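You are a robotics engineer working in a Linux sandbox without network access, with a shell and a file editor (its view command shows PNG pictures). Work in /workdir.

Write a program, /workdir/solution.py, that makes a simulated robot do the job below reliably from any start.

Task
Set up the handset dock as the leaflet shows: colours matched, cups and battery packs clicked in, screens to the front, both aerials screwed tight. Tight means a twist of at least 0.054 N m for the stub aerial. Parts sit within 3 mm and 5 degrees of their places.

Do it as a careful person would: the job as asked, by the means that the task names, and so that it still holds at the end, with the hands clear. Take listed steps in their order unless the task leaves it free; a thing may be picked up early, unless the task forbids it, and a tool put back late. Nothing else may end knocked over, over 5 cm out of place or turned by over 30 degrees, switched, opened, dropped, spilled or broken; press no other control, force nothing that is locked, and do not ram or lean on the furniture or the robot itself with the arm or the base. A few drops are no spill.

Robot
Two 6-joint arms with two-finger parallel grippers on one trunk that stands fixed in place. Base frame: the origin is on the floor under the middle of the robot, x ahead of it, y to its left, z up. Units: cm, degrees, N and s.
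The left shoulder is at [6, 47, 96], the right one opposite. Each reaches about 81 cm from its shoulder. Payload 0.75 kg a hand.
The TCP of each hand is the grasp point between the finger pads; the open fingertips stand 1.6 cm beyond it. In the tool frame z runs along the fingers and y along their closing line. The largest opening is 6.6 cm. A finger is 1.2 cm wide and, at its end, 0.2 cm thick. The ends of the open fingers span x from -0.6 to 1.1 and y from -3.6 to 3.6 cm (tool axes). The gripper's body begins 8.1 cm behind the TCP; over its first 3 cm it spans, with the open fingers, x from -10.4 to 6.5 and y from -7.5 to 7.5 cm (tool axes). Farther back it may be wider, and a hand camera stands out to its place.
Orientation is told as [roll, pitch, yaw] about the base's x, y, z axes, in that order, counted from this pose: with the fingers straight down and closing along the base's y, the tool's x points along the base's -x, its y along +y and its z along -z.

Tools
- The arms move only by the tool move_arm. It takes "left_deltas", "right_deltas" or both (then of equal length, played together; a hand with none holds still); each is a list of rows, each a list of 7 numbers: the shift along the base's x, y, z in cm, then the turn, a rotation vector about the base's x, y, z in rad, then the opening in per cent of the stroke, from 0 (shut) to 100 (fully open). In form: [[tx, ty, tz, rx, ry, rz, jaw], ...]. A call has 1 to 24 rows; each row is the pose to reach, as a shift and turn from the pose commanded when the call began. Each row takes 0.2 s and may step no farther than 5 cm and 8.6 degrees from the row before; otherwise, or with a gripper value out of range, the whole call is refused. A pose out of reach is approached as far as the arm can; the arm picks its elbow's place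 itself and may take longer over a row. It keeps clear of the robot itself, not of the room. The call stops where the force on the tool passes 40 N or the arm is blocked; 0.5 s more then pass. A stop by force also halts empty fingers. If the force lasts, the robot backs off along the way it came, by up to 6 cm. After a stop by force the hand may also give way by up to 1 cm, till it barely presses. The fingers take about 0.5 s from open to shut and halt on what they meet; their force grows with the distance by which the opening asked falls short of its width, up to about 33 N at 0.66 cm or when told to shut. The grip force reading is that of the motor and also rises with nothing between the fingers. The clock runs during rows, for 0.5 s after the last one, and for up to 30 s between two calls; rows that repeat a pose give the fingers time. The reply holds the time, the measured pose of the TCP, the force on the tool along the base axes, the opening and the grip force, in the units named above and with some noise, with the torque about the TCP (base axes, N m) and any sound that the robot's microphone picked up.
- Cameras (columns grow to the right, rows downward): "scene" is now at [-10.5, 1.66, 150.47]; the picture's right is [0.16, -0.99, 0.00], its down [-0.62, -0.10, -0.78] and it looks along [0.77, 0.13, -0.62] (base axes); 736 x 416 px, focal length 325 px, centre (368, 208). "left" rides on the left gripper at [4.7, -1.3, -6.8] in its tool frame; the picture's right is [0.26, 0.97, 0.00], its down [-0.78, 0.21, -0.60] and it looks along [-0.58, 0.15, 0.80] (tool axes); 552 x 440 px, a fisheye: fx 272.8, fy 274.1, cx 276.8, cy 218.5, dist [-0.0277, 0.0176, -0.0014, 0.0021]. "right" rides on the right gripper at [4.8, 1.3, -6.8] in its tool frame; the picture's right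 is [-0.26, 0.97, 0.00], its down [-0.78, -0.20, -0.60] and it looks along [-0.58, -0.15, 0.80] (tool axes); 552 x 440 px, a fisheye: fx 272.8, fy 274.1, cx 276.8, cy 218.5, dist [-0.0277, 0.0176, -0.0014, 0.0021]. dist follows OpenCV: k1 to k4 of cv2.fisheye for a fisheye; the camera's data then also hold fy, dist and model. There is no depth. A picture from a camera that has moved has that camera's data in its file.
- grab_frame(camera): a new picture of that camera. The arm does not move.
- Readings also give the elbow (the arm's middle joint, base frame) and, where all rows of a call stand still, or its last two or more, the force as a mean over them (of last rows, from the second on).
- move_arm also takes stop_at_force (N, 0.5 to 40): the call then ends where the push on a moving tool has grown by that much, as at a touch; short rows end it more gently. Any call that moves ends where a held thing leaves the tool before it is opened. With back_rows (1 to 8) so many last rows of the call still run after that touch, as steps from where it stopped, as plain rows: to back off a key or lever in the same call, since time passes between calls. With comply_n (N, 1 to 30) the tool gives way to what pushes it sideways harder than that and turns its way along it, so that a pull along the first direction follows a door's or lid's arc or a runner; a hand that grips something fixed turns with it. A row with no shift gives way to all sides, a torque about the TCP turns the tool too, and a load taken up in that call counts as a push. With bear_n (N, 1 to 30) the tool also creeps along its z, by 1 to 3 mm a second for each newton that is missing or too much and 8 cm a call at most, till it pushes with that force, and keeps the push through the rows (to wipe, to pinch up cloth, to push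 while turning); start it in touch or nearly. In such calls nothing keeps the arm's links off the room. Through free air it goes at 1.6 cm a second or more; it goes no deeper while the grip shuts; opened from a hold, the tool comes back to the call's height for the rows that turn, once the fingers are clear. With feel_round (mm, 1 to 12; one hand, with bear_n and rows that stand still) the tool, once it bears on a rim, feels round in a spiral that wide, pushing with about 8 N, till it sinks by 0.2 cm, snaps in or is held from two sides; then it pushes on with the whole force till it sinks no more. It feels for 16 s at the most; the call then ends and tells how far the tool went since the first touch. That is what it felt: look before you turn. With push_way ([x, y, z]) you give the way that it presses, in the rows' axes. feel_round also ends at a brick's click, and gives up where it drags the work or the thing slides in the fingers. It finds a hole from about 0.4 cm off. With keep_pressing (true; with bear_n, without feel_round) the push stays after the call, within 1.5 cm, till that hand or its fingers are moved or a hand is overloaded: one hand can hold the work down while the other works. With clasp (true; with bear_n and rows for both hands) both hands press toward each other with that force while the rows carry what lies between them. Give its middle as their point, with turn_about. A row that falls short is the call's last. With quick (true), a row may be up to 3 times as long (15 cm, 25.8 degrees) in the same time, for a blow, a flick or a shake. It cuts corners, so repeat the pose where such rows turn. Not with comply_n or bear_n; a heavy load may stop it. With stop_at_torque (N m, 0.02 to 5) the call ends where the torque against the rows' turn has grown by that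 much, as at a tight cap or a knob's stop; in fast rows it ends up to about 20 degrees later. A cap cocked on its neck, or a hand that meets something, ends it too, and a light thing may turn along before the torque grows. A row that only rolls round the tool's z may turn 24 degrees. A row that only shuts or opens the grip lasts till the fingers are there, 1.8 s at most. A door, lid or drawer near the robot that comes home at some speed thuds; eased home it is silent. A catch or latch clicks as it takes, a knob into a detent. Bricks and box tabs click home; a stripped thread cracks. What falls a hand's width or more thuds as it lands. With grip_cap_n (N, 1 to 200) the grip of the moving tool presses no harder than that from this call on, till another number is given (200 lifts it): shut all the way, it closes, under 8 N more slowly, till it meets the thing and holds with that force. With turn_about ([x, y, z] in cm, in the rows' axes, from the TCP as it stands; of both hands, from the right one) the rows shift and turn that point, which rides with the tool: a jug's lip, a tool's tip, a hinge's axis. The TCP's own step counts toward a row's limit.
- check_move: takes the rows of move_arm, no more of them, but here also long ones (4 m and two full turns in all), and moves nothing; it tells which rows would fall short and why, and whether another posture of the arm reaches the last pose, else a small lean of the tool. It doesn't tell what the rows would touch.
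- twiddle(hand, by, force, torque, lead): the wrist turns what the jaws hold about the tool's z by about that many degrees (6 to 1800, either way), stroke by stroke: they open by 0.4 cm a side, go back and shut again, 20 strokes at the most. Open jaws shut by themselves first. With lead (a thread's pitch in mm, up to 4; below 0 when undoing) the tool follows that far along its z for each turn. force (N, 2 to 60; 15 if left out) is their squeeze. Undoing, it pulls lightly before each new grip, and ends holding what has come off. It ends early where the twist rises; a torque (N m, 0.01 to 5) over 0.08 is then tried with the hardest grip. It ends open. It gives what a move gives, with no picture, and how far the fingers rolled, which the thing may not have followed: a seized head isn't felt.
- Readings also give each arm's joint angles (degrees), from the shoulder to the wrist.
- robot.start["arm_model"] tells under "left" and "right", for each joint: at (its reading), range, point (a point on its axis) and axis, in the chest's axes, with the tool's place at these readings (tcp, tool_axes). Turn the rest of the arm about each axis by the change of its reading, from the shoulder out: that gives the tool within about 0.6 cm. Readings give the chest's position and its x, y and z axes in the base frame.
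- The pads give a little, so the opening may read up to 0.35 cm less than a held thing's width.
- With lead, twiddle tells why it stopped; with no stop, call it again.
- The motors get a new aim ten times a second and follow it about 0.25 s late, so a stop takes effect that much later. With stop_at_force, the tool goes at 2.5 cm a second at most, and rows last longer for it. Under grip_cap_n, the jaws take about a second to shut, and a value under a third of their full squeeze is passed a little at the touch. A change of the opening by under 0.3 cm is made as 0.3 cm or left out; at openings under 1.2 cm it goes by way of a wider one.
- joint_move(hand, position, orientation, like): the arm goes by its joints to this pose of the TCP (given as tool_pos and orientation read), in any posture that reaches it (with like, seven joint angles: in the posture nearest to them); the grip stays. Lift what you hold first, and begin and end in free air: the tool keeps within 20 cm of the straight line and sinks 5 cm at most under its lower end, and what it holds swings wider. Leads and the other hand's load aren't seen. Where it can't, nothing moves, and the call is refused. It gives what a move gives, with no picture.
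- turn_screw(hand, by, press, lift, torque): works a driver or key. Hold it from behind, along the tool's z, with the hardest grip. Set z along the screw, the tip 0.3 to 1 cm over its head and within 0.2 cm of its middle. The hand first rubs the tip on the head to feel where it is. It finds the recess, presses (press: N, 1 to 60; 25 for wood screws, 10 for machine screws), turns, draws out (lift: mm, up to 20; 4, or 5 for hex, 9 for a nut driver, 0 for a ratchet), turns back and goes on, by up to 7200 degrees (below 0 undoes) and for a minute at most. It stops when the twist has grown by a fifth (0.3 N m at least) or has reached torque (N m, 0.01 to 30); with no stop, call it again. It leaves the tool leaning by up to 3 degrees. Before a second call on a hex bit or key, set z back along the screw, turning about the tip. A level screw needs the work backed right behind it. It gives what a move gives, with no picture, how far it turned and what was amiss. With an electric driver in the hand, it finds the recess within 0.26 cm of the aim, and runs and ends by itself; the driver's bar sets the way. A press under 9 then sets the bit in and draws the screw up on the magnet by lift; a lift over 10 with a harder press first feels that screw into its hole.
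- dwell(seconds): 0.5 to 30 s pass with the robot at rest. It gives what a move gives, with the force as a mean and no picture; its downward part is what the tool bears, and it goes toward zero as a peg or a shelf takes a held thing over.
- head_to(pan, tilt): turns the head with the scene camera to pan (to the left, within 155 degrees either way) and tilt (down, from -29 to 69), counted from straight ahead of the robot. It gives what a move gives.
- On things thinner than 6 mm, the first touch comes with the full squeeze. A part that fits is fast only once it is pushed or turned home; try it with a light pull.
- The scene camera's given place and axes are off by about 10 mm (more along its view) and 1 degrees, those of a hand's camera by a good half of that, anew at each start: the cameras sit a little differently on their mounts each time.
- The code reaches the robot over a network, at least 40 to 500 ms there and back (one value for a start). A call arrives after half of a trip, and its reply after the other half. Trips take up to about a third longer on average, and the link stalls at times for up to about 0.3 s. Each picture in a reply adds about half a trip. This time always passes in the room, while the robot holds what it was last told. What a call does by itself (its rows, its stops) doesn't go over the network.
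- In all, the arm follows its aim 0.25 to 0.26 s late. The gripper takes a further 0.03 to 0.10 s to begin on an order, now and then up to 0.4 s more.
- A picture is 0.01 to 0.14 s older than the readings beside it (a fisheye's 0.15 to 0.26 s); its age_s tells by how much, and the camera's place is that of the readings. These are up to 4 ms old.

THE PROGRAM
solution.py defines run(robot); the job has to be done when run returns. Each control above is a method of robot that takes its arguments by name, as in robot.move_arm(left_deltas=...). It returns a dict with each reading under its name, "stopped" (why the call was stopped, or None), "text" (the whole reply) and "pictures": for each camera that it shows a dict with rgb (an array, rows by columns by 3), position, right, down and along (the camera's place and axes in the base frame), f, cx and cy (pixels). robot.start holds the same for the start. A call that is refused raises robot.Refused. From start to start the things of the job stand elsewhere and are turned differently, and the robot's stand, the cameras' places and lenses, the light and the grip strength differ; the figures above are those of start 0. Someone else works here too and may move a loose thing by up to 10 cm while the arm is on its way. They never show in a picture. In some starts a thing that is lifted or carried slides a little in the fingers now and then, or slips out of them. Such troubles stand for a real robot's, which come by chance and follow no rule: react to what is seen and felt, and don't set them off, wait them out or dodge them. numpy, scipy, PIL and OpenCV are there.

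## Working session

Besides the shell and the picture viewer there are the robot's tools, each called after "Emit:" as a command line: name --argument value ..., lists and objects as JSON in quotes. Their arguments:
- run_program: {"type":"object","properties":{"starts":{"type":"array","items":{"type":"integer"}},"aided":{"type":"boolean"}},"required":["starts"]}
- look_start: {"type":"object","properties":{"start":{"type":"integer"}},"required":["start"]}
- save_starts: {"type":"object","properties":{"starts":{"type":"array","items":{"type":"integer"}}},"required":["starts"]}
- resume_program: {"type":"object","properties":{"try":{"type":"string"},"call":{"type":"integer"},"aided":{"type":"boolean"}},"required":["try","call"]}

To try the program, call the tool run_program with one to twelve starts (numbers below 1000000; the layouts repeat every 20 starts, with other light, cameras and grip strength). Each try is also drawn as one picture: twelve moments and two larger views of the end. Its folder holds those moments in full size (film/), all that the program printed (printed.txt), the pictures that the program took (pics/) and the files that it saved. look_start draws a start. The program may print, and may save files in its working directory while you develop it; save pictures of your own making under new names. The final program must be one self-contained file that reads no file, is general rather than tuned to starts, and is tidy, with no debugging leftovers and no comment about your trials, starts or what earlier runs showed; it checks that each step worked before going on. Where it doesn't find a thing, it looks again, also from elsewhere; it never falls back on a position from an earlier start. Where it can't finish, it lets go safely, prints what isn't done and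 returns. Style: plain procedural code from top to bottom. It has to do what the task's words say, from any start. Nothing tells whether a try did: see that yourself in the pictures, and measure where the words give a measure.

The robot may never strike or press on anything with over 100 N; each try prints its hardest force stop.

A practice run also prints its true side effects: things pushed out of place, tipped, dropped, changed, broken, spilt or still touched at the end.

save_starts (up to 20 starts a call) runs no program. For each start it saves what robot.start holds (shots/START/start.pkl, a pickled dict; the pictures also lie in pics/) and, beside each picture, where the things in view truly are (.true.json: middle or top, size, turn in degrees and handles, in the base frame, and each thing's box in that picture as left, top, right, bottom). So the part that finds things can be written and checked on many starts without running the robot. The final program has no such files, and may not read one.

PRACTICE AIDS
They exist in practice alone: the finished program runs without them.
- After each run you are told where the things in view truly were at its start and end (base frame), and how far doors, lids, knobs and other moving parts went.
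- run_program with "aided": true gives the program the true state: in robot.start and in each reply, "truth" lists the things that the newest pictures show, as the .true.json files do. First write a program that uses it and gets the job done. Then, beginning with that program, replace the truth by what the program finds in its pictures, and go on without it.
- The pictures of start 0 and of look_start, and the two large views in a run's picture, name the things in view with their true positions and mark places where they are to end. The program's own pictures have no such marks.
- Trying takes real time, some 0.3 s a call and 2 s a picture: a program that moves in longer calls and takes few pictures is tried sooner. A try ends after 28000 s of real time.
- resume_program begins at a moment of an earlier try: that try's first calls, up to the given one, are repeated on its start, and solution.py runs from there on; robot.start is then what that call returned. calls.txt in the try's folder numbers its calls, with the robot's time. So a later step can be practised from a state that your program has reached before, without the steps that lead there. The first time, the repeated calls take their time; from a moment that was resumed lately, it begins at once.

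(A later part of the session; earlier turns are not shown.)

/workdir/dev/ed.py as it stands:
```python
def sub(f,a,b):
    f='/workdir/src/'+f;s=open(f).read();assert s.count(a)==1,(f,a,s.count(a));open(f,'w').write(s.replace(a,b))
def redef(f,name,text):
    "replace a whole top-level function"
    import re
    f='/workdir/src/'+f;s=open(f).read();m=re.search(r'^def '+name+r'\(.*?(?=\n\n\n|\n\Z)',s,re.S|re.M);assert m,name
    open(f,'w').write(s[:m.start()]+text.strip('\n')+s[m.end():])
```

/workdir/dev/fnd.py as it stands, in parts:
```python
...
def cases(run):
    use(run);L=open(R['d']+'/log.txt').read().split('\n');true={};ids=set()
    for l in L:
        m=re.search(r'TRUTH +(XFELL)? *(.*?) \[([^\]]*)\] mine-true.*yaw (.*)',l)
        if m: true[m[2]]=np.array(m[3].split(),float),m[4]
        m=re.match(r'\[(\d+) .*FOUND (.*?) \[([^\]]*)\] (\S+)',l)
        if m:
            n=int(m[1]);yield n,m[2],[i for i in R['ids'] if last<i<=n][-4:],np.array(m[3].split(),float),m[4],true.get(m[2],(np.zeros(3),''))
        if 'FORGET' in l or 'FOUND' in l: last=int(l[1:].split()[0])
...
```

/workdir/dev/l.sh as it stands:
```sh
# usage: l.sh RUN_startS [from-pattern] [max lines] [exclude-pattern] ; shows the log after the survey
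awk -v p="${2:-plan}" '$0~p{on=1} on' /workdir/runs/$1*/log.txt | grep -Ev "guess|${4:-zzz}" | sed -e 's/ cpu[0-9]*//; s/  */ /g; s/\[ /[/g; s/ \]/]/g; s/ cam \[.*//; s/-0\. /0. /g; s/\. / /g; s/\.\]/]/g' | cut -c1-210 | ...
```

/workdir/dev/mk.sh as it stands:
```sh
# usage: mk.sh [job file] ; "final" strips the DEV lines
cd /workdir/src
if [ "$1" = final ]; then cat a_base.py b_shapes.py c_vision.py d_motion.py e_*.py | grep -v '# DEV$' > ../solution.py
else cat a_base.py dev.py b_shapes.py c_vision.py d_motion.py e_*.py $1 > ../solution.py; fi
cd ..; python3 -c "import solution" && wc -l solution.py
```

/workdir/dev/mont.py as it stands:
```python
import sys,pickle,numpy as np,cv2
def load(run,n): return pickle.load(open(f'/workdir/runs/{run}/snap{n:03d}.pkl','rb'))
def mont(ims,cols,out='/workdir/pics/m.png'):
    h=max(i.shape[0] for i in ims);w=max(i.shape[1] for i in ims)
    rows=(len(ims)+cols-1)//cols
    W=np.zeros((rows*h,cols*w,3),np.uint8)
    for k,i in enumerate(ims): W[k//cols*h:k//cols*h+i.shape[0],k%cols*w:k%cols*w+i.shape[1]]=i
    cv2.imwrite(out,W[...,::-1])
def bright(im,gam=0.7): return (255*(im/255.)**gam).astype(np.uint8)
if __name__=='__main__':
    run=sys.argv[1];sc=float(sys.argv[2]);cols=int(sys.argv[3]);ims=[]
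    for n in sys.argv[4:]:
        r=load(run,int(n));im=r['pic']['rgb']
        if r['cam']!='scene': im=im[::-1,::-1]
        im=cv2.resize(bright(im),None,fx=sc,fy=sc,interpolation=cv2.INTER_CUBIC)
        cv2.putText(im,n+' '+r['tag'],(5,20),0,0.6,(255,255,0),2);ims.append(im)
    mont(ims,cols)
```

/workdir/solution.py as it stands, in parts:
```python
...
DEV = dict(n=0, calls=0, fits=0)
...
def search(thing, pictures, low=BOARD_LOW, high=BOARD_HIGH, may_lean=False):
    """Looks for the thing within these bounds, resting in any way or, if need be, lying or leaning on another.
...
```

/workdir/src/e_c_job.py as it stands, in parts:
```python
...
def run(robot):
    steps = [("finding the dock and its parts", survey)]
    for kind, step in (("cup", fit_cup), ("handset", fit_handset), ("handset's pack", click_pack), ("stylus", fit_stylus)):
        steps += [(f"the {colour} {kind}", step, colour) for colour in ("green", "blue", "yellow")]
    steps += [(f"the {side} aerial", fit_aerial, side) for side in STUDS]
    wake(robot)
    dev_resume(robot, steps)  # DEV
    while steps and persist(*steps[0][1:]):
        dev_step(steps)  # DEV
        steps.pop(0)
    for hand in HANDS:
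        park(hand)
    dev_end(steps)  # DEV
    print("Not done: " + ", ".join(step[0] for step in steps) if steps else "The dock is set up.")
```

```bash
cd /workdir; grep -c NOPICK runs/027_*/log.txt runs/028_*/log.txt; sh dev/l.sh 027_start62 "plan blue stylus" 60 "XXXX" | cut -c1-230
```

```text
runs/027_start61/log.txt:0
runs/027_start62/log.txt:2
runs/027_start64/log.txt:3
runs/027_start65/log.txt:1
runs/027_start70/log.txt:2
runs/027_start71/log.txt:0
runs/027_start73/log.txt:0
runs/027_start74/log.txt:1
runs/027_start75/log.txt:3
runs/027_start76/log.txt:1
runs/027_start77/log.txt:3
runs/027_start79/log.txt:0
runs/028_start77/log.txt:0
runs/028_start82/log.txt:10
runs/028_start85/log.txt:5
runs/028_start88/log.txt:0
[542 981s] plan blue stylus right total 0.65 pick 0.04 place 0.19 to [-3.62 6.07 5.7] [0 0 1] grasp [0.01 0 6.78] dir [0.05 -0.5 -0.86] [0.48 0.13 -0.87] [66 50 57 -25 56 64]
[545 990s] fit 194 [545] | blue stylus 0.97 89 [0.38 0.56 0.01] [-7.9 5.3 0]
[545 990s] TRUTH blue stylus [-10 -35.5 5.3] mine-true [0.12 0.12 0.16] yaw -2.0 tilt 12
[550 996s] fit 195 [550] | blue stylus 0.00 90 [0 -0.02 0] [-0.1 0.6 -0]
[550 996s] TRUTH blue stylus [-10 -35.5 5.3] mine-true [0.13 0.1 0.16] yaw -2.0 tilt 12
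[550 996s] fit 196 [550] | blue stylus 0.00 14 [0 0 0] [0 0 0]
[550 996s] TRUTH blue stylus [-10 -35.5 5.3] mine-true [-0.95 0.41 0.3] yaw -2.0 tilt 12
[550 996s] fit 197 [550] | blue stylus 0.00 13 [0 0 0] [0 -0.1 0]
[550 996s] TRUTH blue stylus [-10 -35.5 5.3] mine-true [-1.3 -0.31 0.26] yaw -2.0 tilt 12
[550 996s] fit 198 [550] | blue stylus 0.00 23 [0.02 0 0] [0 0 -0]
[550 996s] TRUTH blue stylus [-10 -35.5 5.3] mine-true [-0.62 0.86 0.19] yaw -2.0 tilt 12
[550 996s] fit 199 [550] | blue stylus 0.00 22 [0.02 0 0] [0 0 0]
[550 996s] TRUTH blue stylus [-10 -35.5 5.3] mine-true [-0.7 0.4 0.16] yaw -2.0 tilt 12
[550 996s] FORGET blue stylus
[550 996s] NOPICK blue stylus 3.16
[552 1000s] FORGET blue stylus
[556 1009s] fit 200 [554, 556] | blue stylus 0.23 37 [-0.04 0.39 -0.02] [0.1 0 2.3]
[556 1009s] fit 201 [554, 556] | blue stylus 0.20 42 [-0.12 0.4 -0.02] [0.1 0 1.3]
[559 1018s] fit 202 [556, 559] | blue stylus 0.96 184 [0.14 -0.06 0.01] [4.8 1.2 0]
[559 1018s] FOUND blue stylus [-10.02 -35.3] 1.0 [-10.02 -35.3 5.41] [-0.2 -0.1 0.98]
[559 1018s] plan blue stylus right total 0.59 pick 0.05 place 0.11 to [-3.62 6.07 5.7] [0 0 1] grasp [0.01 0 4.98] dir [0.01 -0.61 -0.79] [0.48 0.13 -0.87] [66 52 58 -26 54 65]
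[561 1023s] fit 203 [561] | blue stylus 0.93 78 [0.18 -0.06 0.02] [-0.2 -0.7 -0]
[561 1023s] TRUTH blue stylus [-10 -35.5 5.3] mine-true [0.16 0.15 0.13] yaw -2.0 tilt 12
[566 1029s] fit 204 [566] | blue stylus 0.53 10 [-0.12 -0.02 0] [0.2 -0.1 -0]
[566 1029s] TRUTH blue stylus [-10 -35.5 5.3] mine-true [0.03 0.13 0.13] yaw -2.0 tilt 12
[573 1044s] fit 205 [573] | blue stylus 0.93 43 [0 0.02 0.06] [0.3 -0.4 0]
[573 1044s] TRUTH blue stylus [-3.5 6.2 13.3] mine-true [-0.06 0.09 -0.01] yaw 87.0 tilt 1
[573 1044s] fit 206 [573] | dock 0.97 566 [-0.02 -0.01 -0] [0 0 -0]
[573 1044s] TRUTH dock [0 0 2] mine-true [-0.04 0.06 -0.02] yaw 0.0 tilt 0
[573 1044s] ATTEMPT blue stylus right [0 0 0] [0 0 0]
[577 1049s] fit 207 [577] | blue stylus 0.93 42 [-0.02 0.02 0.08] [-0.2 -0.2 0]
[577 1049s] TRUTH blue stylus [-3.5 6.1 9.1] mine-true [-0.05 0.1 0.05] yaw 87.0 tilt 0
[577 1049s] fit 208 [577] | dock 0.99 594 [-0.02 0.01 0] [0 0 -0.1]
[577 1049s] TRUTH dock [0 0 2] mine-true [-0.06 0.07 -0.02] yaw 0.0 tilt 0
[581 1054s] hover [0.01 0.09 2.61] [0.2 -0.2 0.1] F [2 4 1] gap 0.66
[582 1056s] lower 1.74 0 [0.1 0.15 1.96] [0.3 -0.1 0] F [1 2 3] gap 0.66
[583 1057s] lower 0.86 0 [0.09 0.12 1.02] [0.4 -0.1 -0.2] F [1 2 3] gap 0.66
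[584 1058s] lower 0.00 0 [0.04 0.11 0.21] [0.5 -0.1 -0.2] F [1 3 3] gap 0.66
[585 1059s] lower 0.00 4 [0.05 0.06 0.09] [0.3 0 -0.2] F [-3 -7 7] gap 0.66
[590 1066s] fit 209 [590] | dock 0.97 584 [0.02 0.05 0] [0 0 0.1]
[590 1066s] TRUTH dock [0 0 2] mine-true [-0.04 0.12 -0.01] yaw 0.0 tilt 0
[590 1066s] fit 210 [590] | blue stylus 0.97 89 [0.08 0.07 0.23] [0.2 1.4 0]
[590 1066s] TRUTH blue stylus [-3.4 6 5.7] mine-true [-0.16 0.2 0.23] yaw 87.0 tilt 4
[590 1066s] LEFT [-0.02 0.09 0.24] [0.5 1.3 0] F [1 3 -4] M [-0.04, -0.02, -0.1] gap 3.16
[590 1066s] DONE the blue stylus
[590 1066s] plan yellow stylus right total 0.3 pick 0.02 place 0.1 to [-3.65 -13.87 5.72] [0 0 1] grasp [0.01 0 4.98] dir [0.22 -0.44 -0.87] [0.5 0 -0.87] [57 25 108 -41 37 91]
[593 1074s] fit 211 [593] | yellow stylus 0.91 78 [-0.54 0.45 0] [-8.1 -10 -0]
[593 1074s] TRUTH yellow stylus [-11 -30 5.3] mine-true [0.2 0.05 0.15] yaw -2.0 tilt 11
[593 1074s] NOPICK yellow stylus 3.16
[595 1076s] plan yellow stylus right total 0.29 pick 0.01 place 0.1 to [-3.65 -13.87 5.72] [0 0 1] grasp [0.01 0 4.98] dir [-0.26 0.19 -0.95] [0.5 0 -0.87] [57 26 108 -41 37 91]
[598 1086s] fit 212 [598] | yellow stylus 0.97 92 [-0.31 0.22 -0.01] [3.4 2.1 -0]
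[598 1086s] TRUTH yellow stylus [-11 -30 5.3] mine-true [-0.11 0.27 0.14] yaw -2.0 tilt 11
[604 1094s] fit 213 [604] | yellow stylus 0.97 90 [0.18 -0.18 0.03] [-2.1 -1.5 0]
[604 1094s] TRUTH yellow stylus [-11 -30 5.3] mine-true [0.07 0.08 0.17] yaw -2.0 tilt 11
[612 1110s] fit 214 [612] | yellow stylus 0.93 37 [0.04 0.05 0.07] [0.3 -0.1 0.1]
[612 1110s] TRUTH yellow stylus [-3.6 -14 12.7] mine-true [0.05 0.2 0.15] yaw 221.0 tilt 0
[612 1110s] fit 215 [612] | dock 0.96 358 [0 -0.01 0] [0 0 0.2]
[612 1110s] TRUTH dock [0 0 2] mine-true [-0.04 0.11 -0.01] yaw 0.0 tilt 0
[612 1110s] ATTEMPT yellow stylus right [0 0 0] [0 0 0]
[615 1114s] fit 216 [615] | yellow stylus 0.93 41 [-0.12 0 0.13] [-0.3 0 0.1]
```

```bash
cd /workdir; for r in 028_start82 028_start85; do echo == $r; grep -n -B14 "NOPICK" runs/$r/log.txt | grep -v TRUTH | grep -E "plan|NOPICK|fit " | cut -c1-170 | head -50; done; ls runs/027_start62; ls runs/028_start82 | head; cat dev/rep.py
```

```text
== 028_start82
217-[68 163s cpu36] plan green cup right total 0.31 pick 0.01 place 0.04 to [0.   1.   4.34] [-0. -0.  1.] grasp [ 0.   -0.02  2.28] dir [ 0.01  0.26 -0.97] [-0.    0.26 
219-[70 195s cpu36]     fit 91 [70] | green cup 0.97 108 [-0.03  0.04  0.  ] [ 0.  0. -0.] cam [ 0.   -0.   -0.05] [-0. -0.  0.]
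221-[73 198s cpu36]     fit 92 [73] | green cup 0.97 111 [0.03 0.01 0.  ] [0. 0. 0.] cam [-0.   -0.   -0.01] [-0. -0. -0.]
223:[80 208s cpu36] NOPICK green cup 6.17
224-[82 211s cpu36] plan green cup right total 0.31 pick 0.01 place 0.04 to [0.   1.   4.34] [-0. -0.  1.] grasp [ 0.   -0.02  2.28] dir [ 0.01  0.26 -0.97] [-0.    0.26 
225-[84 213s cpu36]     fit 93 [84] | green cup 0.26 110 [-0.31  0.02  0.  ] [-0.  -0.  -0.7] cam [ 0.01 -0.   -0.05] [ 0. -0.  0.]
227-[84 213s cpu36]     fit 94 [84] | green cup 0.96 83 [0.09 0.55 0.  ] [0.  0.  4.6] cam [-0.   -0.02 -0.01] [-0. -0. -0.]
229-[84 213s cpu36]     fit 95 [84] | green cup 0.97 83 [-0.2   0.46 -0.  ] [ 0.   0.  -0.9] cam [ 0.01 -0.02  0.05] [-0. -0.  0.]
231-[84 213s cpu36]     fit 96 [84] | green cup 0.95 82 [-0.15  0.26  0.01] [-0.   0.   4.3] cam [ 0.01 -0.01 -0.14] [ 0. -0. -0.]
233-[84 213s cpu36]     fit 97 [84] | green cup 0.97 87 [ 0.43  0.47 -0.  ] [ 0.  -0.   2.5] cam [-0.01 -0.02  0.01] [-0.  0. -0.]
235:[84 213s cpu36] NOPICK green cup 6.17
607-[415 785s cpu60] plan pack 2 left total 5.17 pick 1.52 place 0.86 to [ 0.   30.    3.29] [ 0.  0. -1.] grasp [ 0.69  0.   -1.77] dir [-0.59 -0.69 -0.42] [ 0.43  0.75 
608-[418 794s cpu60]     fit 224 [418] | pack 2 0.04 93 [-0.08  0.09 -0.2 ] [ 0.1 -0.6  0.1] cam [ 0.01 -0.01  0.01] [-0.  0.  0.]
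610-[418 794s cpu60]     fit 225 [418] | pack 2 0.00 39 [ 0.  0. -0.] [-0.  0.  0.] cam [-0. -0.  0.] [-0.  0.  0.]
612-[418 794s cpu60]     fit 226 [418] | pack 2 0.09 66 [ 0.05  0.05 -0.17] [-0.8 -0.9 -0.3] cam [-0.   -0.    0.01] [-0.  0. -0.]
614-[418 794s cpu60]     fit 227 [418] | pack 2 0.08 68 [ 0.06  0.05 -0.16] [-0.   0.5 -0. ] cam [-0.   -0.    0.01] [-0.  0. -0.]
616-[418 794s cpu60]     fit 228 [418] | pack 2 0.08 100 [ 0.35 -0.02 -0.31] [0.8 1.2 0.7] cam [-0.02  0.    0.02] [-0.  0. -0.]
619:[418 794s cpu60] NOPICK pack 2 6.6
680-[452 861s cpu63] plan pack 2 left total 0.35 pick 0.09 place 0.15 to [-12.21  30.54   3.06] [1. 0. 0.] grasp [ 1.58  0.   -0.01] dir [-0.43 -0.75 -0.5 ] [ 0.25  0.43 
681-[455 870s cpu63]     fit 256 [455] | pack 2 0.02 105 [-0.16  0.05 -0.  ] [0.  0.  0.1] cam [ 0.01 -0.    0.  ] [-0. -0.  0.]
683-[455 870s cpu63]     fit 257 [455] | pack 2 0.07 66 [-0.38  0.35  0.  ] [ 0.  0. -0.] cam [ 0.01 -0.01 -0.  ] [-0. -0.  0.]
685-[455 870s cpu64]     fit 258 [455] | pack 2 0.05 95 [-0.37  0.22 -0.  ] [0.  0.  0.3] cam [ 0.01 -0.01  0.02] [-0. -0.  0.]
687-[455 870s cpu64]     fit 259 [455] | pack 2 0.03 73 [-0.3   0.01  0.  ] [-0.  -0.   0.1] cam [ 0.01 -0.   -0.  ] [0. 0. 0.]
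689-[455 870s cpu64]     fit 260 [455] | pack 2 0.04 110 [ 0.22  0.21 -0.  ] [-0.  -0.  -5.8] cam [-0.01 -0.01  0.08] [-0.  0.  0.]
692:[455 870s cpu64] NOPICK pack 2 6.6
708-[461 882s cpu65]     fit 268 [459, 461] | pack 2 0.74 195 [0.23 0.9  0.  ] [-0.   0.  11.6] cam [-0.01  0.07 -0.04] [ 0.1  0.  -0. ]
711-[461 882s cpu65] plan pack 2 left total 0.32 pick 0.02 place 0.16 to [-12.21  30.54   3.06] [1. 0. 0.] grasp [ 1.58  0.   -0.01] dir [-0.25 -0.43 -0.87] [ 0.25  0.43 
712-[463 888s cpu65]     fit 269 [463] | pack 2 0.00 145 [-0. -0.  0.] [-0. -0. -0.] cam [ 0.  0. -0.] [ 0. -0.  0.]
714-[463 888s cpu65]     fit 270 [463] | pack 2 0.84 150 [-0.61 -0.63  0.  ] [-0.  -0.  -3.4] cam [ 0.02  0.02 -0.05] [0. 0. 0.]
716-[463 888s cpu65]     fit 271 [463] | pack 2 0.50 149 [0.58 0.35 0.  ] [-0.   0.  16.3] cam [-0.02 -0.01 -0.01] [ 0. -0. -0.]
718-[463 888s cpu65]     fit 272 [463] | pack 2 0.86 150 [-0.63 -0.68  0.  ] [  0.   -0.  -10.9] cam [ 0.02  0.02 -0.03] [ 0. -0.  0.]
720-[463 888s cpu65]     fit 273 [463] | pack 2 0.84 150 [-0.82 -0.17  0.  ] [-0. -0.  4.] cam [ 0.03  0.01 -0.04] [0. 0. 0.]
722:[463 888s cpu65] NOPICK pack 2 6.6
1360-[1053 2243s cpu176] plan blue stylus right total 0.65 pick 0.04 place 0.19 to [-3.59  6.04  5.7 ] [-0. -0.  1.] grasp [0.01 0.   6.78] dir [ 0.06 -0.5  -0.86] [ 0.48
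1361-[1056 2250s cpu177]     fit 486 [1056] | blue stylus 0.95 90 [0.31 0.64 0.03] [-7.5  5.7  0. ] cam [-0.01 -0.02 -0.05] [ 0.  0. -0.]
1363-[1061 2256s cpu177]     fit 487 [1061] | blue stylus 0.06 49 [-0.06 -0.02 -0.01] [-0.7  1.1 -0. ] cam [0.   0.   0.02] [-0. -0.  0.]
1365-[1061 2256s cpu177]     fit 488 [1061] | blue stylus 0.08 29 [-0.1   0.01 -0.01] [ 0.6  1.1 -0. ] cam [ 0.   -0.    0.01] [-0. -0.  0.]
1367-[1061 2256s cpu177]     fit 489 [1061] | blue stylus 0.20 20 [-0.11  0.07 -0.02] [1.6 4.  0. ] cam [ 0.   -0.    0.04] [-0. -0.  0.]
1369-[1061 2256s cpu177]     fit 490 [1061] | blue stylus 0.14 26 [0.06 0.05 0.01] [-1.5 -0.8  0. ] cam [-0.   -0.   -0.02] [ 0. -0. -0.]
1371-[1061 2256s cpu177]     fit 491 [1061] | blue stylus 0.11 22 [-0.01  0.02 -0.  ] [-0.6 -0.3  0. ] cam [ 0. -0.  0.] [-0. -0.  0.]
1374:[1061 2256s cpu177] NOPICK blue stylus 3.1
1379-[1067 2271s cpu177] plan blue stylus right total 0.6 pick 0.06 place 0.11 to [-3.59  6.04  5.7 ] [-0. -0.  1.] grasp [0.01 0.   4.98] dir [-0.09 -0.62 -0.78] [ 0.48 
1380-[1069 2277s cpu178]     fit 493 [1069] | blue stylus 0.89 91 [0.05 0.26 0.03] [ 1.8 -0.3 -0. ] cam [-0.   -0.01 -0.05] [ 0. -0.  0.]
1382-[1075 2284s cpu178]     fit 494 [1075] | blue stylus 0.02 89 [ 0.12  0.01 -0.  ] [-0.2  2.6 -0. ] cam [-0. -0.  0.] [-0. -0. -0.]
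1384-[1075 2284s cpu178]     fit 495 [1075] | blue stylus 0.34 60 [-0.55 -0.04  0.01] [-0.  -2.9  0. ] cam [ 0.02  0.   -0.01] [ 0. -0.  0.]
1386-[1075 2284s cpu178]     fit 496 [1075] | blue stylus 0.11 41 [-0.24 -0.04  0.  ] [-0.   0.3  0. ] cam [ 0.01  0.   -0.  ] [ 0. -0.  0.]
1388-[1075 2284s cpu178]     fit 497 [1075] | blue stylus 0.00 4 [-0.01  0.    0.  ] [-0.  -0.2  0. ] cam [ 0. -0. -0.] [ 0. -0.  0.]
1390-[1075 2284s cpu178]     fit 498 [1075] | blue stylus 0.03 30 [ 0.1   0.04 -0.01] [-3.6  3.1 -0. ] cam [-0.   -0.    0.01] [-0.  0. -0.]
1393:[1075 2284s cpu178] NOPICK blue stylus 3.1
1402-[1084 2306s cpu179] plan blue stylus right total 0.57 pick 0.03 place 0.11 to [-3.59  6.04  5.7 ] [-0. -0.  1.] grasp [-0.01  0.    4.98] dir [-0.03 -0.61 -0.79] [ 0
== 028_start85
266-[120 277s cpu42]     fit 110 [116, 120] | green cup 0.44 153 [-0.36 -0.14 -0.27] [  1.    5.1 -12.5] cam [0.02 0.   0.01] [ 0. -0.  0.]
268-[120 277s cpu42]     fit 111 [116, 120] | green cup 0.38 209 [ 0.27 -0.19 -0.19] [-0.1  8.3 -5.2] cam [ 0.01  0.   -0.  ] [ 0. -0.  0.]
270-[120 277s cpu42]     fit 112 [116, 120] | green cup 0.66 197 [-0.36 -0.41 -0.12] [  1.2   0.3 -16.8] cam [-0.03  0.02  0.02] [ 0.  0. -0.]
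273-[120 277s cpu42] plan green cup left total 0.13 pick 0.02 place 0.08 to [0.01 1.02 4.34] [-0. -0.  1.] grasp [0.   0.04 2.27] dir [-0.   -0.5  -0.87] [-0.   -0.5  -0.
275-[123 290s cpu42]     fit 113 [123] | green cup 0.97 107 [ 0.02 -0.01  0.18] [0.3 0.1 0.3] cam [-0.    0.   -0.01] [ 0. -0. -0.]
277-[126 293s cpu42]     fit 114 [126] | green cup 0.96 115 [-0.08 -0.   -0.17] [-0.5  0.1 -0.3] cam [0.01 0.   0.01] [ 0. -0.  0.]
279:[129 298s cpu42] NOPICK green cup 6.21
280-[131 301s cpu42] plan green cup left total 0.13 pick 0.02 place 0.08 to [0.01 1.02 4.34] [-0. -0.  1.] grasp [0.   0.04 2.27] dir [-0.01 -0.5  -0.87] [-0.   -0.5  -0.
281-[133 304s cpu42]     fit 115 [133] | green cup 0.32 53 [-0.83  0.37  0.61] [-8.3  0.8  1.2] cam [ 0.06 -0.02 -0.04] [-0. -0.  0.]
283-[133 304s cpu42]     fit 116 [133] | green cup 0.47 113 [-0.27 -0.24  0.37] [ 2.3  2.1 -3.8] cam [ 0.02  0.02 -0.02] [ 0. -0.  0.]
285-[133 304s cpu42]     fit 117 [133] | green cup 0.79 45 [0.37 0.14 0.66] [ 3.8 -4.7  2. ] cam [-0.02 -0.01 -0.04] [-0.  0. -0.]
287-[133 304s cpu43]     fit 118 [133] | green cup 0.30 66 [ 0.03 -0.24 -0.02] [ 0.4  5.8 -3.9] cam [-0.    0.02  0.  ] [ 0. -0.  0.]
289-[133 304s cpu43]     fit 119 [133] | green cup 0.75 64 [ 0.29 -0.23  0.35] [ 0.4  0.4 -9.4] cam [-0.02  0.02 -0.02] [0. 0. 0.]
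291:[133 304s cpu43] NOPICK green cup 6.21
1797-[661 1285s cpu148]     fit 763 [655, 661, 658] | pack 1 0.21 186 [-0.51  0.08 -0.21] [-0.4  1.6 -0.1] cam [-0.02  0.01 -0.  ] [ 0.  0. -0.]
1799-[661 1285s cpu148]     fit 764 [655, 661, 658] | pack 1 0.21 174 [-0.44  0.3  -0.47] [-1.6  2.  -0.6] cam [-0.02 -0.   -0.  ] [-0.  0. -0.]
1801-[661 1285s cpu148]     fit 765 [655, 661, 658] | pack 1 0.57 73 [-0.25  0.33 -0.17] [-0.7  0.6 -0.3] cam [-0.03 -0.02 -0.  ] [-0.  0. -0.]
1803-[661 1285s cpu148]     fit 766 [655, 661, 658] | pack 1 0.50 84 [-0.25  0.32 -0.16] [-0.7  0.8 -0.4] cam [-0.03 -0.02 -0.  ] [-0.  0. -0.]
1806-[661 1285s cpu149] plan pack 1 left total 6.05 pick 1.11 place 0.89 to [-12.5   24.     3.29] [0. 0. 1.] grasp [0.69 0.   1.76] dir [-0.01 -0.51 -0.86] [ 0.    0.87 
1807-[664 1296s cpu149]     fit 767 [664] | pack 1 0.83 58 [ 0.04 -0.34  0.01] [0.1 0.2 0.6] cam [-0.    0.02 -0.  ] [ 0.  0. -0.]
1809-[669 1302s cpu149]     fit 768 [669] | pack 1 0.77 57 [-0.03 -0.01 -0.32] [-0.2  1.2  0.1] cam [0.   0.   0.02] [-0. -0.  0.]
1811:[676 1315s cpu149] NOPICK pack 1 3.43
2382-[1057 1998s cpu196]     fit 985 [1057] | dock 0.98 730 [0.04 0.01 0.  ] [0. 0. 0.] cam [-0.02 -0.   -0.05] [-0.  -0.1  0. ]
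2384-[1057 1998s cpu196]     fit 986 [1057] | green stylus 0.92 56 [-0.01  0.09  0.  ] [-0.2 -0.5  0. ] cam [ 0. -0. -0.] [-0.  0. -0.]
2388-[1057 1998s cpu196] plan blue stylus right total 1.02 pick 0.09 place 0.5 to [-3.23  6.33  5.7 ] [-0. -0.  1.] grasp [0.01 0.   6.79] dir [-0.12 -0.72 -0.69] [ 0.48 
2389-[1061 2011s cpu196]     fit 987 [1061] | blue stylus 0.91 72 [0.38 0.68 0.01] [-7.8  6.1  0. ] cam [-0.01 -0.02 -0.01] [-0.  0. -0.]
2391:[1061 2011s cpu196] NOPICK blue stylus 3.17
2402-[1086 2061s cpu197]     fit 990 [1086] | dock 0.97 792 [-0.01 -0.01 -0.  ] [-0.   0.   0.1] cam [0.   0.   0.07] [ 0. -0. -0.]
2410-[1222 2410s cpu203] plan yellow stylus right total 0.31 pick 0.0 place 0.12 to [ -2.4  -13.67   5.71] [-0. -0.  1.] grasp [0.01 0.   4.98] dir [ 0.19  0.06 -0.98] [ 
2412-[1225 2419s cpu204]     fit 991 [1225] | yellow stylus 0.97 88 [ 0.65  0.79 -0.  ] [-6.1  2.   0. ] cam [-0.02 -0.03  0.  ] [-0.  0. -0.]
2414:[1225 2419s cpu204] NOPICK yellow stylus 3.17
calls.pkl
calls.txt
film.png
fits.pkl
log.txt
printed.txt
solution.py
states.pkl
steps.pkl
calls.pkl
calls.txt
film
film.png
fits.pkl
log.txt
pics
printed.txt
solution.py
states.pkl
"""replay the tracks of a batch with the present code: python3 rep.py RUN kinds [every]"""
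import re,collections
from off import *
def cases(run,kinds,every=1):
    use(run);L=open(R['d']+'/log.txt').read().split('\n');seen=collections.OrderedDict()
    for a,b in zip(L,L[1:]):
        m=re.match(r'\[(\d+) .* fit (\d+) \[(\d+)\] \| (.*?) (\d\.\d\d) (\d+) ',a)
        if m and 'TRUTH' in b and any(k in m[4] for k in kinds):
            c=np.array(re.search(r'\[([^\]]*?)\] mine-true',b)[1].split(),float)
            seen.setdefault((int(m[3]),m[4]),(int(m[2]),c,b.split('tilt')[-1]))
    out=list(seen.items())[::every]
    R['fits']={f['n']:f for f in stream(R['d']+'/fits.pkl') if f['n'] in {v[0] for _,v in out}}
    for (n,name),(k,c,tilt) in out:
        f=R['fits'][k];hand=f['pics'][0][0][1];B=f['state']['ARM'][hand]['base'][:3,:3]
        if abs(B@B.T-np.eye(3)).max()>1e-5: continue
        def load():
            p=pic(n);p['pose']=f['pics'][0][1];setstate(f['state']);set_pose(THINGS[name],f['poses'][0]);return p
        yield n,name,k,c,hand,f['prior'][0],load,tilt
if __name__=='__main__':
    G=collections.defaultdict(list)
    for run in sorted(glob.glob(f'/workdir/runs/{sys.argv[1]}*')):
        run=os.path.basename(run)
        for n,name,k,c,hand,w,load,tilt in cases(run,sys.argv[2].split(','),int(sys.argv[3]) if len(sys.argv)>3 else 1):
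            p=load();t=THINGS[name];held=rides_on(t,hand);e0=norm(centre(t)-c);r=track(p,t,w,3.5 if held else 2);e=norm(centre(t)-c)
            key=t['kind']+(' held' if held else ' on' if t['on'] else '');G[key].append((t['support'],e,r is True))
            if r is False or e>0.35: print(run[4:],n,f'f{k}',name,'held' if held else t['on'],r,f"{t['support']:.2f}/{t['shown']:.0f} e0 {e0:.2f} e {e:.2f}",tilt)
    for k in sorted(G):
        a=np.array(G[k]);print(k,len(a),'ok',int(a[:,2].sum()),'sup',np.percentile(a[:,0],[0,2,10,50]).round(2),'err',np.percentile(a[:,1],[50,90,98,100]).round(2))
```

```bash
cd /workdir; for r in runs/027_*; do grep -B13 "NOPICK" $r/log.txt | grep -E "NOPICK|fit |TRUTH" | sed 's/  */ /g' | awk -v r=$r '{a[NR]=$0} /NOPICK/{print r, $0}' ; done | cut -c1-150; for r in 027_start64 027_start70 027_start75; do echo == $r; sh dev/l.sh $r "plan blue stylus" 6 "XXXX" | cut -c1-230; done
```

```text
runs/027_start62 [550 996s cpu64] NOPICK blue stylus 3.16
runs/027_start62 [593 1074s cpu67] NOPICK yellow stylus 3.16
runs/027_start64 [541 905s cpu62] NOPICK blue stylus 3.16
runs/027_start64 [556 932s cpu63] NOPICK blue stylus 3.16
runs/027_start64 [570 955s cpu64] NOPICK blue stylus 3.16
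runs/027_start65 [599 1061s cpu63] NOPICK blue stylus 3.19
runs/027_start70 [541 862s cpu61] NOPICK blue stylus 3.15
runs/027_start70 [583 932s cpu64] NOPICK yellow stylus 3.17
runs/027_start74 [323 592s cpu49] NOPICK green handset 6.59
runs/027_start75 [563 1049s cpu60] NOPICK blue stylus 3.16
runs/027_start75 [580 1087s cpu61] NOPICK blue stylus 3.16
runs/027_start75 [614 1151s cpu63] NOPICK yellow stylus 3.06
runs/027_start76 [201 375s cpu43] NOPICK pack 2 6.58
runs/027_start77 [500 801s cpu53] NOPICK yellow handset 6.6
runs/027_start77 [505 813s cpu53] NOPICK yellow handset 6.6
runs/027_start77 [631 1153s cpu93] NOPICK yellow handset 6.6
== 027_start64
[533 891s] plan blue stylus right total 0.65 pick 0.04 place 0.19 to [-3.66 6.02 5.7] [0 0 1] grasp [0.01 0 6.78] dir [0.06 -0.51 -0.86] [0.48 0.13 -0.87] [68 51 57 -30 55 66]
[536 900s] fit 184 [536] | blue stylus 0.94 92 [0.33 0.52 0.02] [-5.3 6.1 0]
[536 900s] TRUTH blue stylus [-10 -35.5 5.3] mine-true [0.11 0.09 0.16] yaw -2.0 tilt 11
[541 905s] fit 185 [541] | blue stylus 0.10 52 [-0.06 -0.04 -0] [0.7 0.7 -0]
[541 905s] TRUTH blue stylus [-10 -35.5 5.3] mine-true [0.04 0.05 0.15] yaw -2.0 tilt 11
[541 905s] fit 186 [541] | blue stylus 0.17 28 [0.01 -0.01 -0.01] [0 -1.2 -0]
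== 027_start70
[533 848s] plan blue stylus right total 0.94 pick 0.06 place 0.45 to [-3.67 6.05 5.7] [0 0 1] grasp [0.01 0 6.79] dir [0.01 -0.72 -0.69] [0.61 0.35 -0.71] [64 56 52 -37 39 58]
[536 857s] fit 184 [536] | blue stylus 0.77 54 [0.33 0.47 0.01] [-3.5 5.7 0]
[536 857s] TRUTH blue stylus [-10 -35.5 5.3] mine-true [0.03 0.04 0.18] yaw -1.0 tilt 11
[541 862s] fit 185 [541] | blue stylus 0.36 89 [0.65 0.03 -0] [-0.9 0.4 0]
[541 862s] TRUTH blue stylus [-10 -35.5 5.3] mine-true [0.68 0.07 0.18] yaw -1.0 tilt 11
[541 862s] fit 186 [541] | blue stylus 0.00 21 [0.04 -0.01 0] [-0.2 -0.5 0]
== 027_start75
[555 1034s] plan blue stylus right total 0.96 pick 0.06 place 0.47 to [-3.66 6.08 5.69] [0 0 1] grasp [0.01 0 6.79] dir [0.01 -0.72 -0.7] [0.61 0.35 -0.71] [65 56 52 -39 38 60]
[558 1043s] fit 188 [558] | blue stylus 0.92 68 [0.31 0.53 0.02] [-7 5.7 0]
[558 1043s] TRUTH blue stylus [-10 -35.5 5.3] mine-true [-0.16 0.17 0.16] yaw -2.0 tilt 12
[563 1049s] fit 189 [563] | blue stylus 0.00 87 [0.01 0 -0] [0 0.1 -0]
[563 1049s] TRUTH blue stylus [-10 -35.5 5.3] mine-true [-0.15 0.17 0.16] yaw -2.0 tilt 12
[563 1049s] fit 190 [563] | blue stylus 0.00 18 [0 0 0] [0 0 0]
```

```bash
cd /workdir; sh dev/mk.sh; cd dev; cat off.py
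```

```text
2244 solution.py
"""offline access to a run: from off import *; use(run); pic(n)"""
import sys,os,json,pickle,glob,types
sys.path.insert(0,'/workdir');os.makedirs("/tmp/off%d"%os.getpid(),exist_ok=True);os.chdir("/tmp/off%d"%os.getpid())
import solution as S
from solution import *
from mont import mont
R={}
def stream(p):
    f=open(p,'rb');out=[]
    while True:
        try: out.append(pickle.load(f))
        except EOFError: return out
def use(run):
    d=glob.glob(f'/workdir/runs/{run}*' if '_' in run else f'/workdir/runs/*_start{run}');d=sorted(d)[-1]
    R.clear();R.update(d=d,states=dict(stream(d+'/states.pkl')))
    files=sorted((int(os.path.basename(f).split('_')[0]),f) for f in glob.glob(d+'/pics/*.png'));files=[f for f in files if f[0]>0]
    ids=sorted(R['states']);R['files']=dict(zip(ids[::-1],files[::-1]));R['ids']=ids
    THINGS.clear();add_kit();open('log.txt','w')
    for f in('states.pkl','fits.pkl'): open(f,'w')
def setstate(s):
    ARM.update({h:{'down':Z,**a} for h,a in s['ARM'].items()});LINK.update(s['link']);LINK['reading']=s['reading']
    for n,t in s['things'].items(): THINGS[n].update(t)
def state(n): setstate(R['states'][n])
def pic(n):
    state(n);f=R['files'][n][1];p=json.load(open(f[:-4]+'.json'));cam=f[:-4].split('_')[-1]
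    p=p.get('camera',p) if isinstance(p.get('camera'),dict) else p
    p={k:(np.array(v) if isinstance(v,list) else v) for k,v in p.items()};p['rgb']=cv2.imread(f)[...,::-1]
    LINK['robot']=types.SimpleNamespace(grab_frame=lambda camera:{'pictures':{camera:p}})
    DEV['calls']=n-1
    return grab(cam) if cam=='scene' else look(cam)
def show(p,things=None,cam=None,sc=2,mask=True,crop=None):
    im=(255*(p['rgb']/255.)**0.7).astype(np.uint8)
    if mask:
        e=cv2.morphologyEx(p['hidden'],cv2.MORPH_GRADIENT,np.ones((2,2)))>0;im[e]=(0,255,255)
    im=cv2.resize(im,None,fx=sc,fy=sc,interpolation=cv2.INTER_CUBIC);sc_=present_scene();allp=[]
    for t in things if things is not None else [t for t in placed() if t['kind']!='ground']:
        E=visible_edges(p,p['pose'] if cam is None else cam,sc_,t)
        if not len(E['points']): continue
        o,r,w=edge_response(p,E,3);met=(r*(np.abs(o)<.8)).max(1)>.4;allp.append(E['places'])
        for q,m,ww in zip(E['places'],met,w):
            x,y=np.round((q+.5)*sc-.5).astype(int);im[y:y+1+(sc>2),x:x+1+(sc>2)]=(255,255,255) if m else (255,0,0) if ww>.5 else (255,0,255)
    if crop and allp:
        c=((np.vstack(allp).min(0)+np.vstack(allp).max(0))/2*sc).astype(int);x0=int(np.clip(c[0]-crop//2,0,im.shape[1]-crop));y0=int(np.clip(c[1]-crop//2,0,im.shape[0]-crop));im=im[y0:y0+crop,x0:x0+crop]
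    im=im[::-1,::-1].copy() if 'dist' in p else im
    cv2.putText(im,str(p['id']),(5,20),0,0.6,(255,255,0),2);return im
def fitrec(k):
    if 'fits' not in R: R['fits']={f['n']:f for f in stream(R['d']+'/fits.pkl')}
    f=R['fits'][k];ps=[]
    for (i,_),pose in f['pics']: p=pic(i);p['pose']=pose;ps.append(p)
    setstate(f['state']);n=len(f['names']);cams=[moved(p['pose'],s,p['pose'][:3,3]) for p,s in zip(ps,f['steps'][n:])]
    return f,ps,cams
def showfit(k,sc=2,crop=None,every=False):
    f,ps,cams=fitrec(k);return [show(p,None if every else [THINGS[n] for n in f['names']],c,sc,crop=crop) for p,c in zip(ps,cams)]
if __name__=='__main__':
    use(sys.argv[1]);sc,cols,crop=float(sys.argv[2]),int(sys.argv[3]),int(sys.argv[4]);ims=[]
    for a in sys.argv[5:]: ims+=showfit(int(a[1:]),sc,crop) if a[0]=='f' else [show(pic(int(a)),sc=sc,crop=crop)]
    mont(ims,cols)
```

```bash
cd /workdir/dev; cat mont.py; python3 off.py 028_start82 1 2 0 f486 f487 f493 f494; ls -t /tmp/*.png /workdir/*.png 2>/dev/null | head -3
```

```text
import sys,pickle,numpy as np,cv2
def load(run,n): return pickle.load(open(f'/workdir/runs/{run}/snap{n:03d}.pkl','rb'))
def mont(ims,cols,out='/workdir/pics/m.png'):
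    h=max(i.shape[0] for i in ims);w=max(i.shape[1] for i in ims)
    rows=(len(ims)+cols-1)//cols
    W=np.zeros((rows*h,cols*w,3),np.uint8)
    for k,i in enumerate(ims): W[k//cols*h:k//cols*h+i.shape[0],k%cols*w:k%cols*w+i.shape[1]]=i
    cv2.imwrite(out,W[...,::-1])
def bright(im,gam=0.7): return (255*(im/255.)**gam).astype(np.uint8)
if __name__=='__main__':
    run=sys.argv[1];sc=float(sys.argv[2]);cols=int(sys.argv[3]);ims=[]
    for n in sys.argv[4:]:
        r=load(run,int(n));im=r['pic']['rgb']
        if r['cam']!='scene': im=im[::-1,::-1]
        im=cv2.resize(bright(im),None,fx=sc,fy=sc,interpolation=cv2.INTER_CUBIC)
        cv2.putText(im,n+' '+r['tag'],(5,20),0,0.6,(255,255,0),2);ims.append(im)
    mont(ims,cols)
```

View /workdir/pics/m.png

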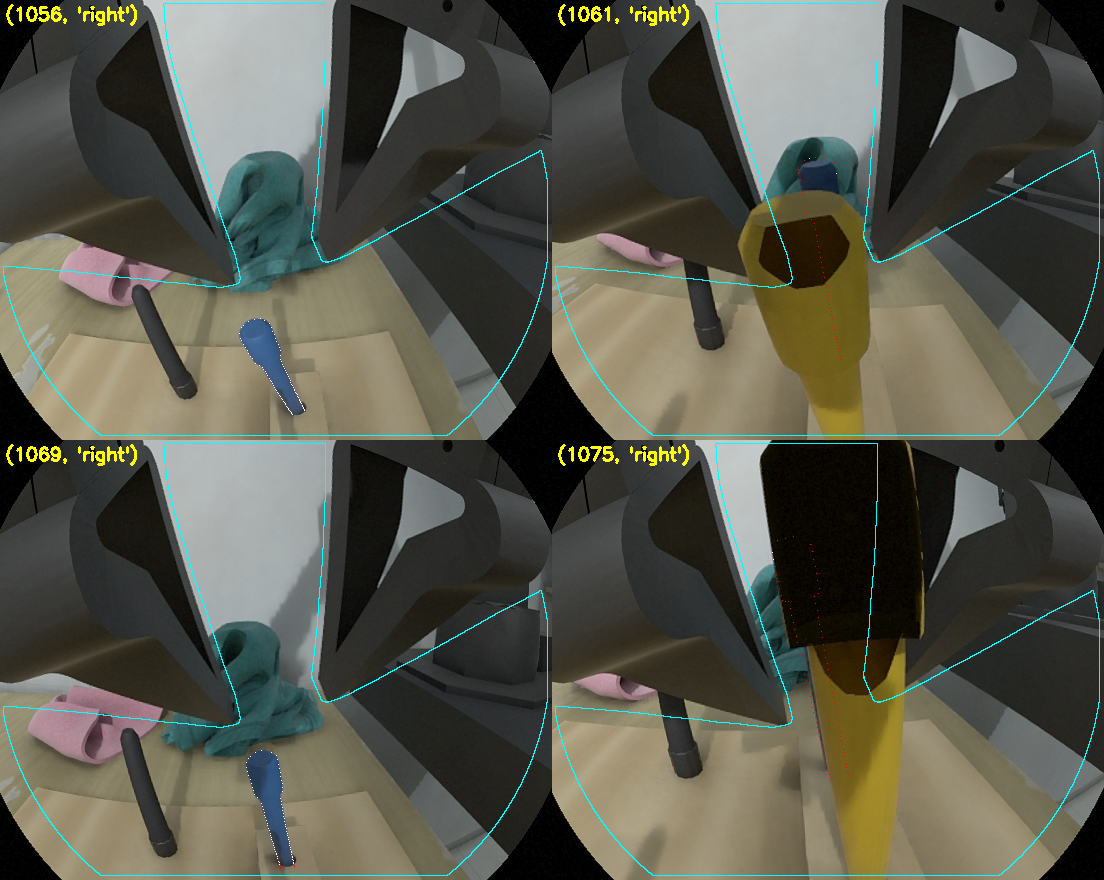

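```bash
cd /workdir/dev; python3 - <<'E'
from ed import *
sub('e_c_job.py','''    for kind, step in (("cup", fit_cup), ("handset", fit_handset), ("handset's pack", click_pack), ("stylus", fit_stylus)):
        steps += [(f"the {colour} {kind}", step, colour) for colour in ("green", "blue", "yellow")]
''','''    for kind, step in (("cup", fit_cup), ("handset", fit_handset), ("handset's pack", click_pack)):
        steps += [(f"the {colour} {kind}", step, colour) for colour in ("green", "blue", "yellow")]
    steps += [(f"the {colour} stylus", fit_stylus, colour) for colour in ("green", "yellow", "blue")]
''')
E
cd ..; grep -h "TRUTH  *\(green\|yellow\|blue\) stylus" runs/027_*/log.txt | sed 's/^[^]]*] *//; s/mine-true.*yaw/yaw/; s/  */ /g' | grep -E "\-(2|3)[0-9]\." | sort | uniq -c | sort -rn | head -20
sh dev/mk.sh final; cat > dev/lint.py <<'E'
import ast,builtins,re,symtable,collections
src=open('/workdir/solution.py').read();tree=ast.parse(src)
top=symtable.symtable(src,'s','exec');G={s.get_name() for s in top.get_symbols() if s.is_assigned() or s.is_imported()}
def walk(t):
    for s in t.get_symbols():
        n=s.get_name()
        if s.is_global() and n not in G and not hasattr(builtins,n): print('undefined',t.get_name(),n)
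        if t.get_type()=='function' and s.is_local() and not s.is_referenced() and n not in('_','.0') and not any(n in c.get_frees() for c in t.get_children() if c.get_type()=='function'): print('unused local',t.get_name(),n)
        if t.get_type()=='function' and s.is_local() and n in G: print('shadows',t.get_name(),n)
    for c in t.get_children(): walk(c)
walk(top)
L=collections.Counter(n.id for n in ast.walk(tree) if isinstance(n,ast.Name) and isinstance(n.ctx,ast.Load))
print('unused globals',[g for g in G if not L[g]])
# defaults never overridden
calls=collections.defaultdict(list)
for n in ast.walk(tree):
    if isinstance(n,ast.Call) and isinstance(n.func,ast.Name): calls[n.func.id].append(n)
for f in ast.walk(tree):
    if isinstance(f,ast.FunctionDef):
        a=f.args.args
        for k in range(len(a)-len(f.args.defaults),len(a)):
            used=[len(c.args)>k or any(isinstance(x,ast.Starred) for x in c.args) or any(w.arg==a[k].arg for w in c.keywords) for c in calls[f.name]]
            if not any(used): print('default never overridden',f.name,a[k].arg)
            if all(used) and used: print('default never used',f.name,a[k].arg)
print('long',sorted((len(l) for l in src.split('\n')),reverse=True)[:12],sum(len(l)>130 for l in src.split('\n')),sum(len(l)>120 for l in src.split('\n')))
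print([l for l in src.split('\n') if re.search('dev|DEV',l)])
E
python3 dev/lint.py
```

```text
     36 TRUTH blue stylus [-10. -35.5 5.3] yaw -2.0 tilt 12
     22 TRUTH blue stylus [-10. -35.5 5.3] yaw -2.0 tilt 11
     15 TRUTH yellow stylus [-10. -30. 5.3] yaw -2.0 tilt 12
     14 TRUTH blue stylus [-10. -35.5 5.3] yaw -1.0 tilt 11
     12 TRUTH green stylus [-10. -24.5 5.3] yaw -2.0 tilt 12
      6 TRUTH green stylus [-10. -24.6 5.3] yaw -2.0 tilt 11
      4 TRUTH green stylus [-10. -24.5 5.3] yaw -1.0 tilt 11
      3 TRUTH yellow stylus [-11.1 -30.8 5.4] yaw -6.0 tilt 9
      3 TRUTH yellow stylus [-11. -30. 5.3] yaw -2.0 tilt 11
      2 TRUTH yellow stylus [-10. -30. 5.3] yaw -2.0 tilt 11
      1 TRUTH yellow stylus [-10. -30. 5.3] yaw -3.0 tilt 12
      1 TRUTH yellow stylus [-10. -30. 5.3] yaw -3.0 tilt 11
2090 solution.py
shadows about k
shadows strain room
unused local box bevel
unused local box inward
unused local rod x
unused local rod y
shadows rod y
unused local rod angles
shadows rod z
unused local dock_solids floor
unused local dock_solids cuts
shadows dock_solids y
shadows dock_solids k
shadows genexpr y
unused local cup_solids colour
unused local cup_solids side
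unused local handset_solids colour
shadows outline k
unused local of_kind kinds
unused local riders thing
shadows project y
shadows project z
unused local look half
unused local look inner
unused local look outer
unused local look side
shadows look k
shadows genexpr k
shadows visible_edges rate
shadows fit k
shadows climb k
shadows silhouette_score k
unused local rough_guesses middles
unused local search axes
shadows hand_spheres z
shadows genexpr k
unused local load_of hand
shadows blocks_of y
unused local send start
unused local rate thing
shadows free_arcs k
shadows plan k
shadows plan_pinch y
shadows plan_pinch z
shadows plan_pinch k
shadows plan_pinch pinch
unused local genexpr cost
unused local genexpr above
shadows sightings y
shadows drag_clear k
shadows survey y
unused local run kind
unused local run step
unused globals ['run']
default never used descend within
default never used look_at hands
default never used look_at unlike
default never used socket_error point
long [145, 143, 142, 139, 137, 137, 136, 136, 136, 136, 134, 133] 28 75
[]
```

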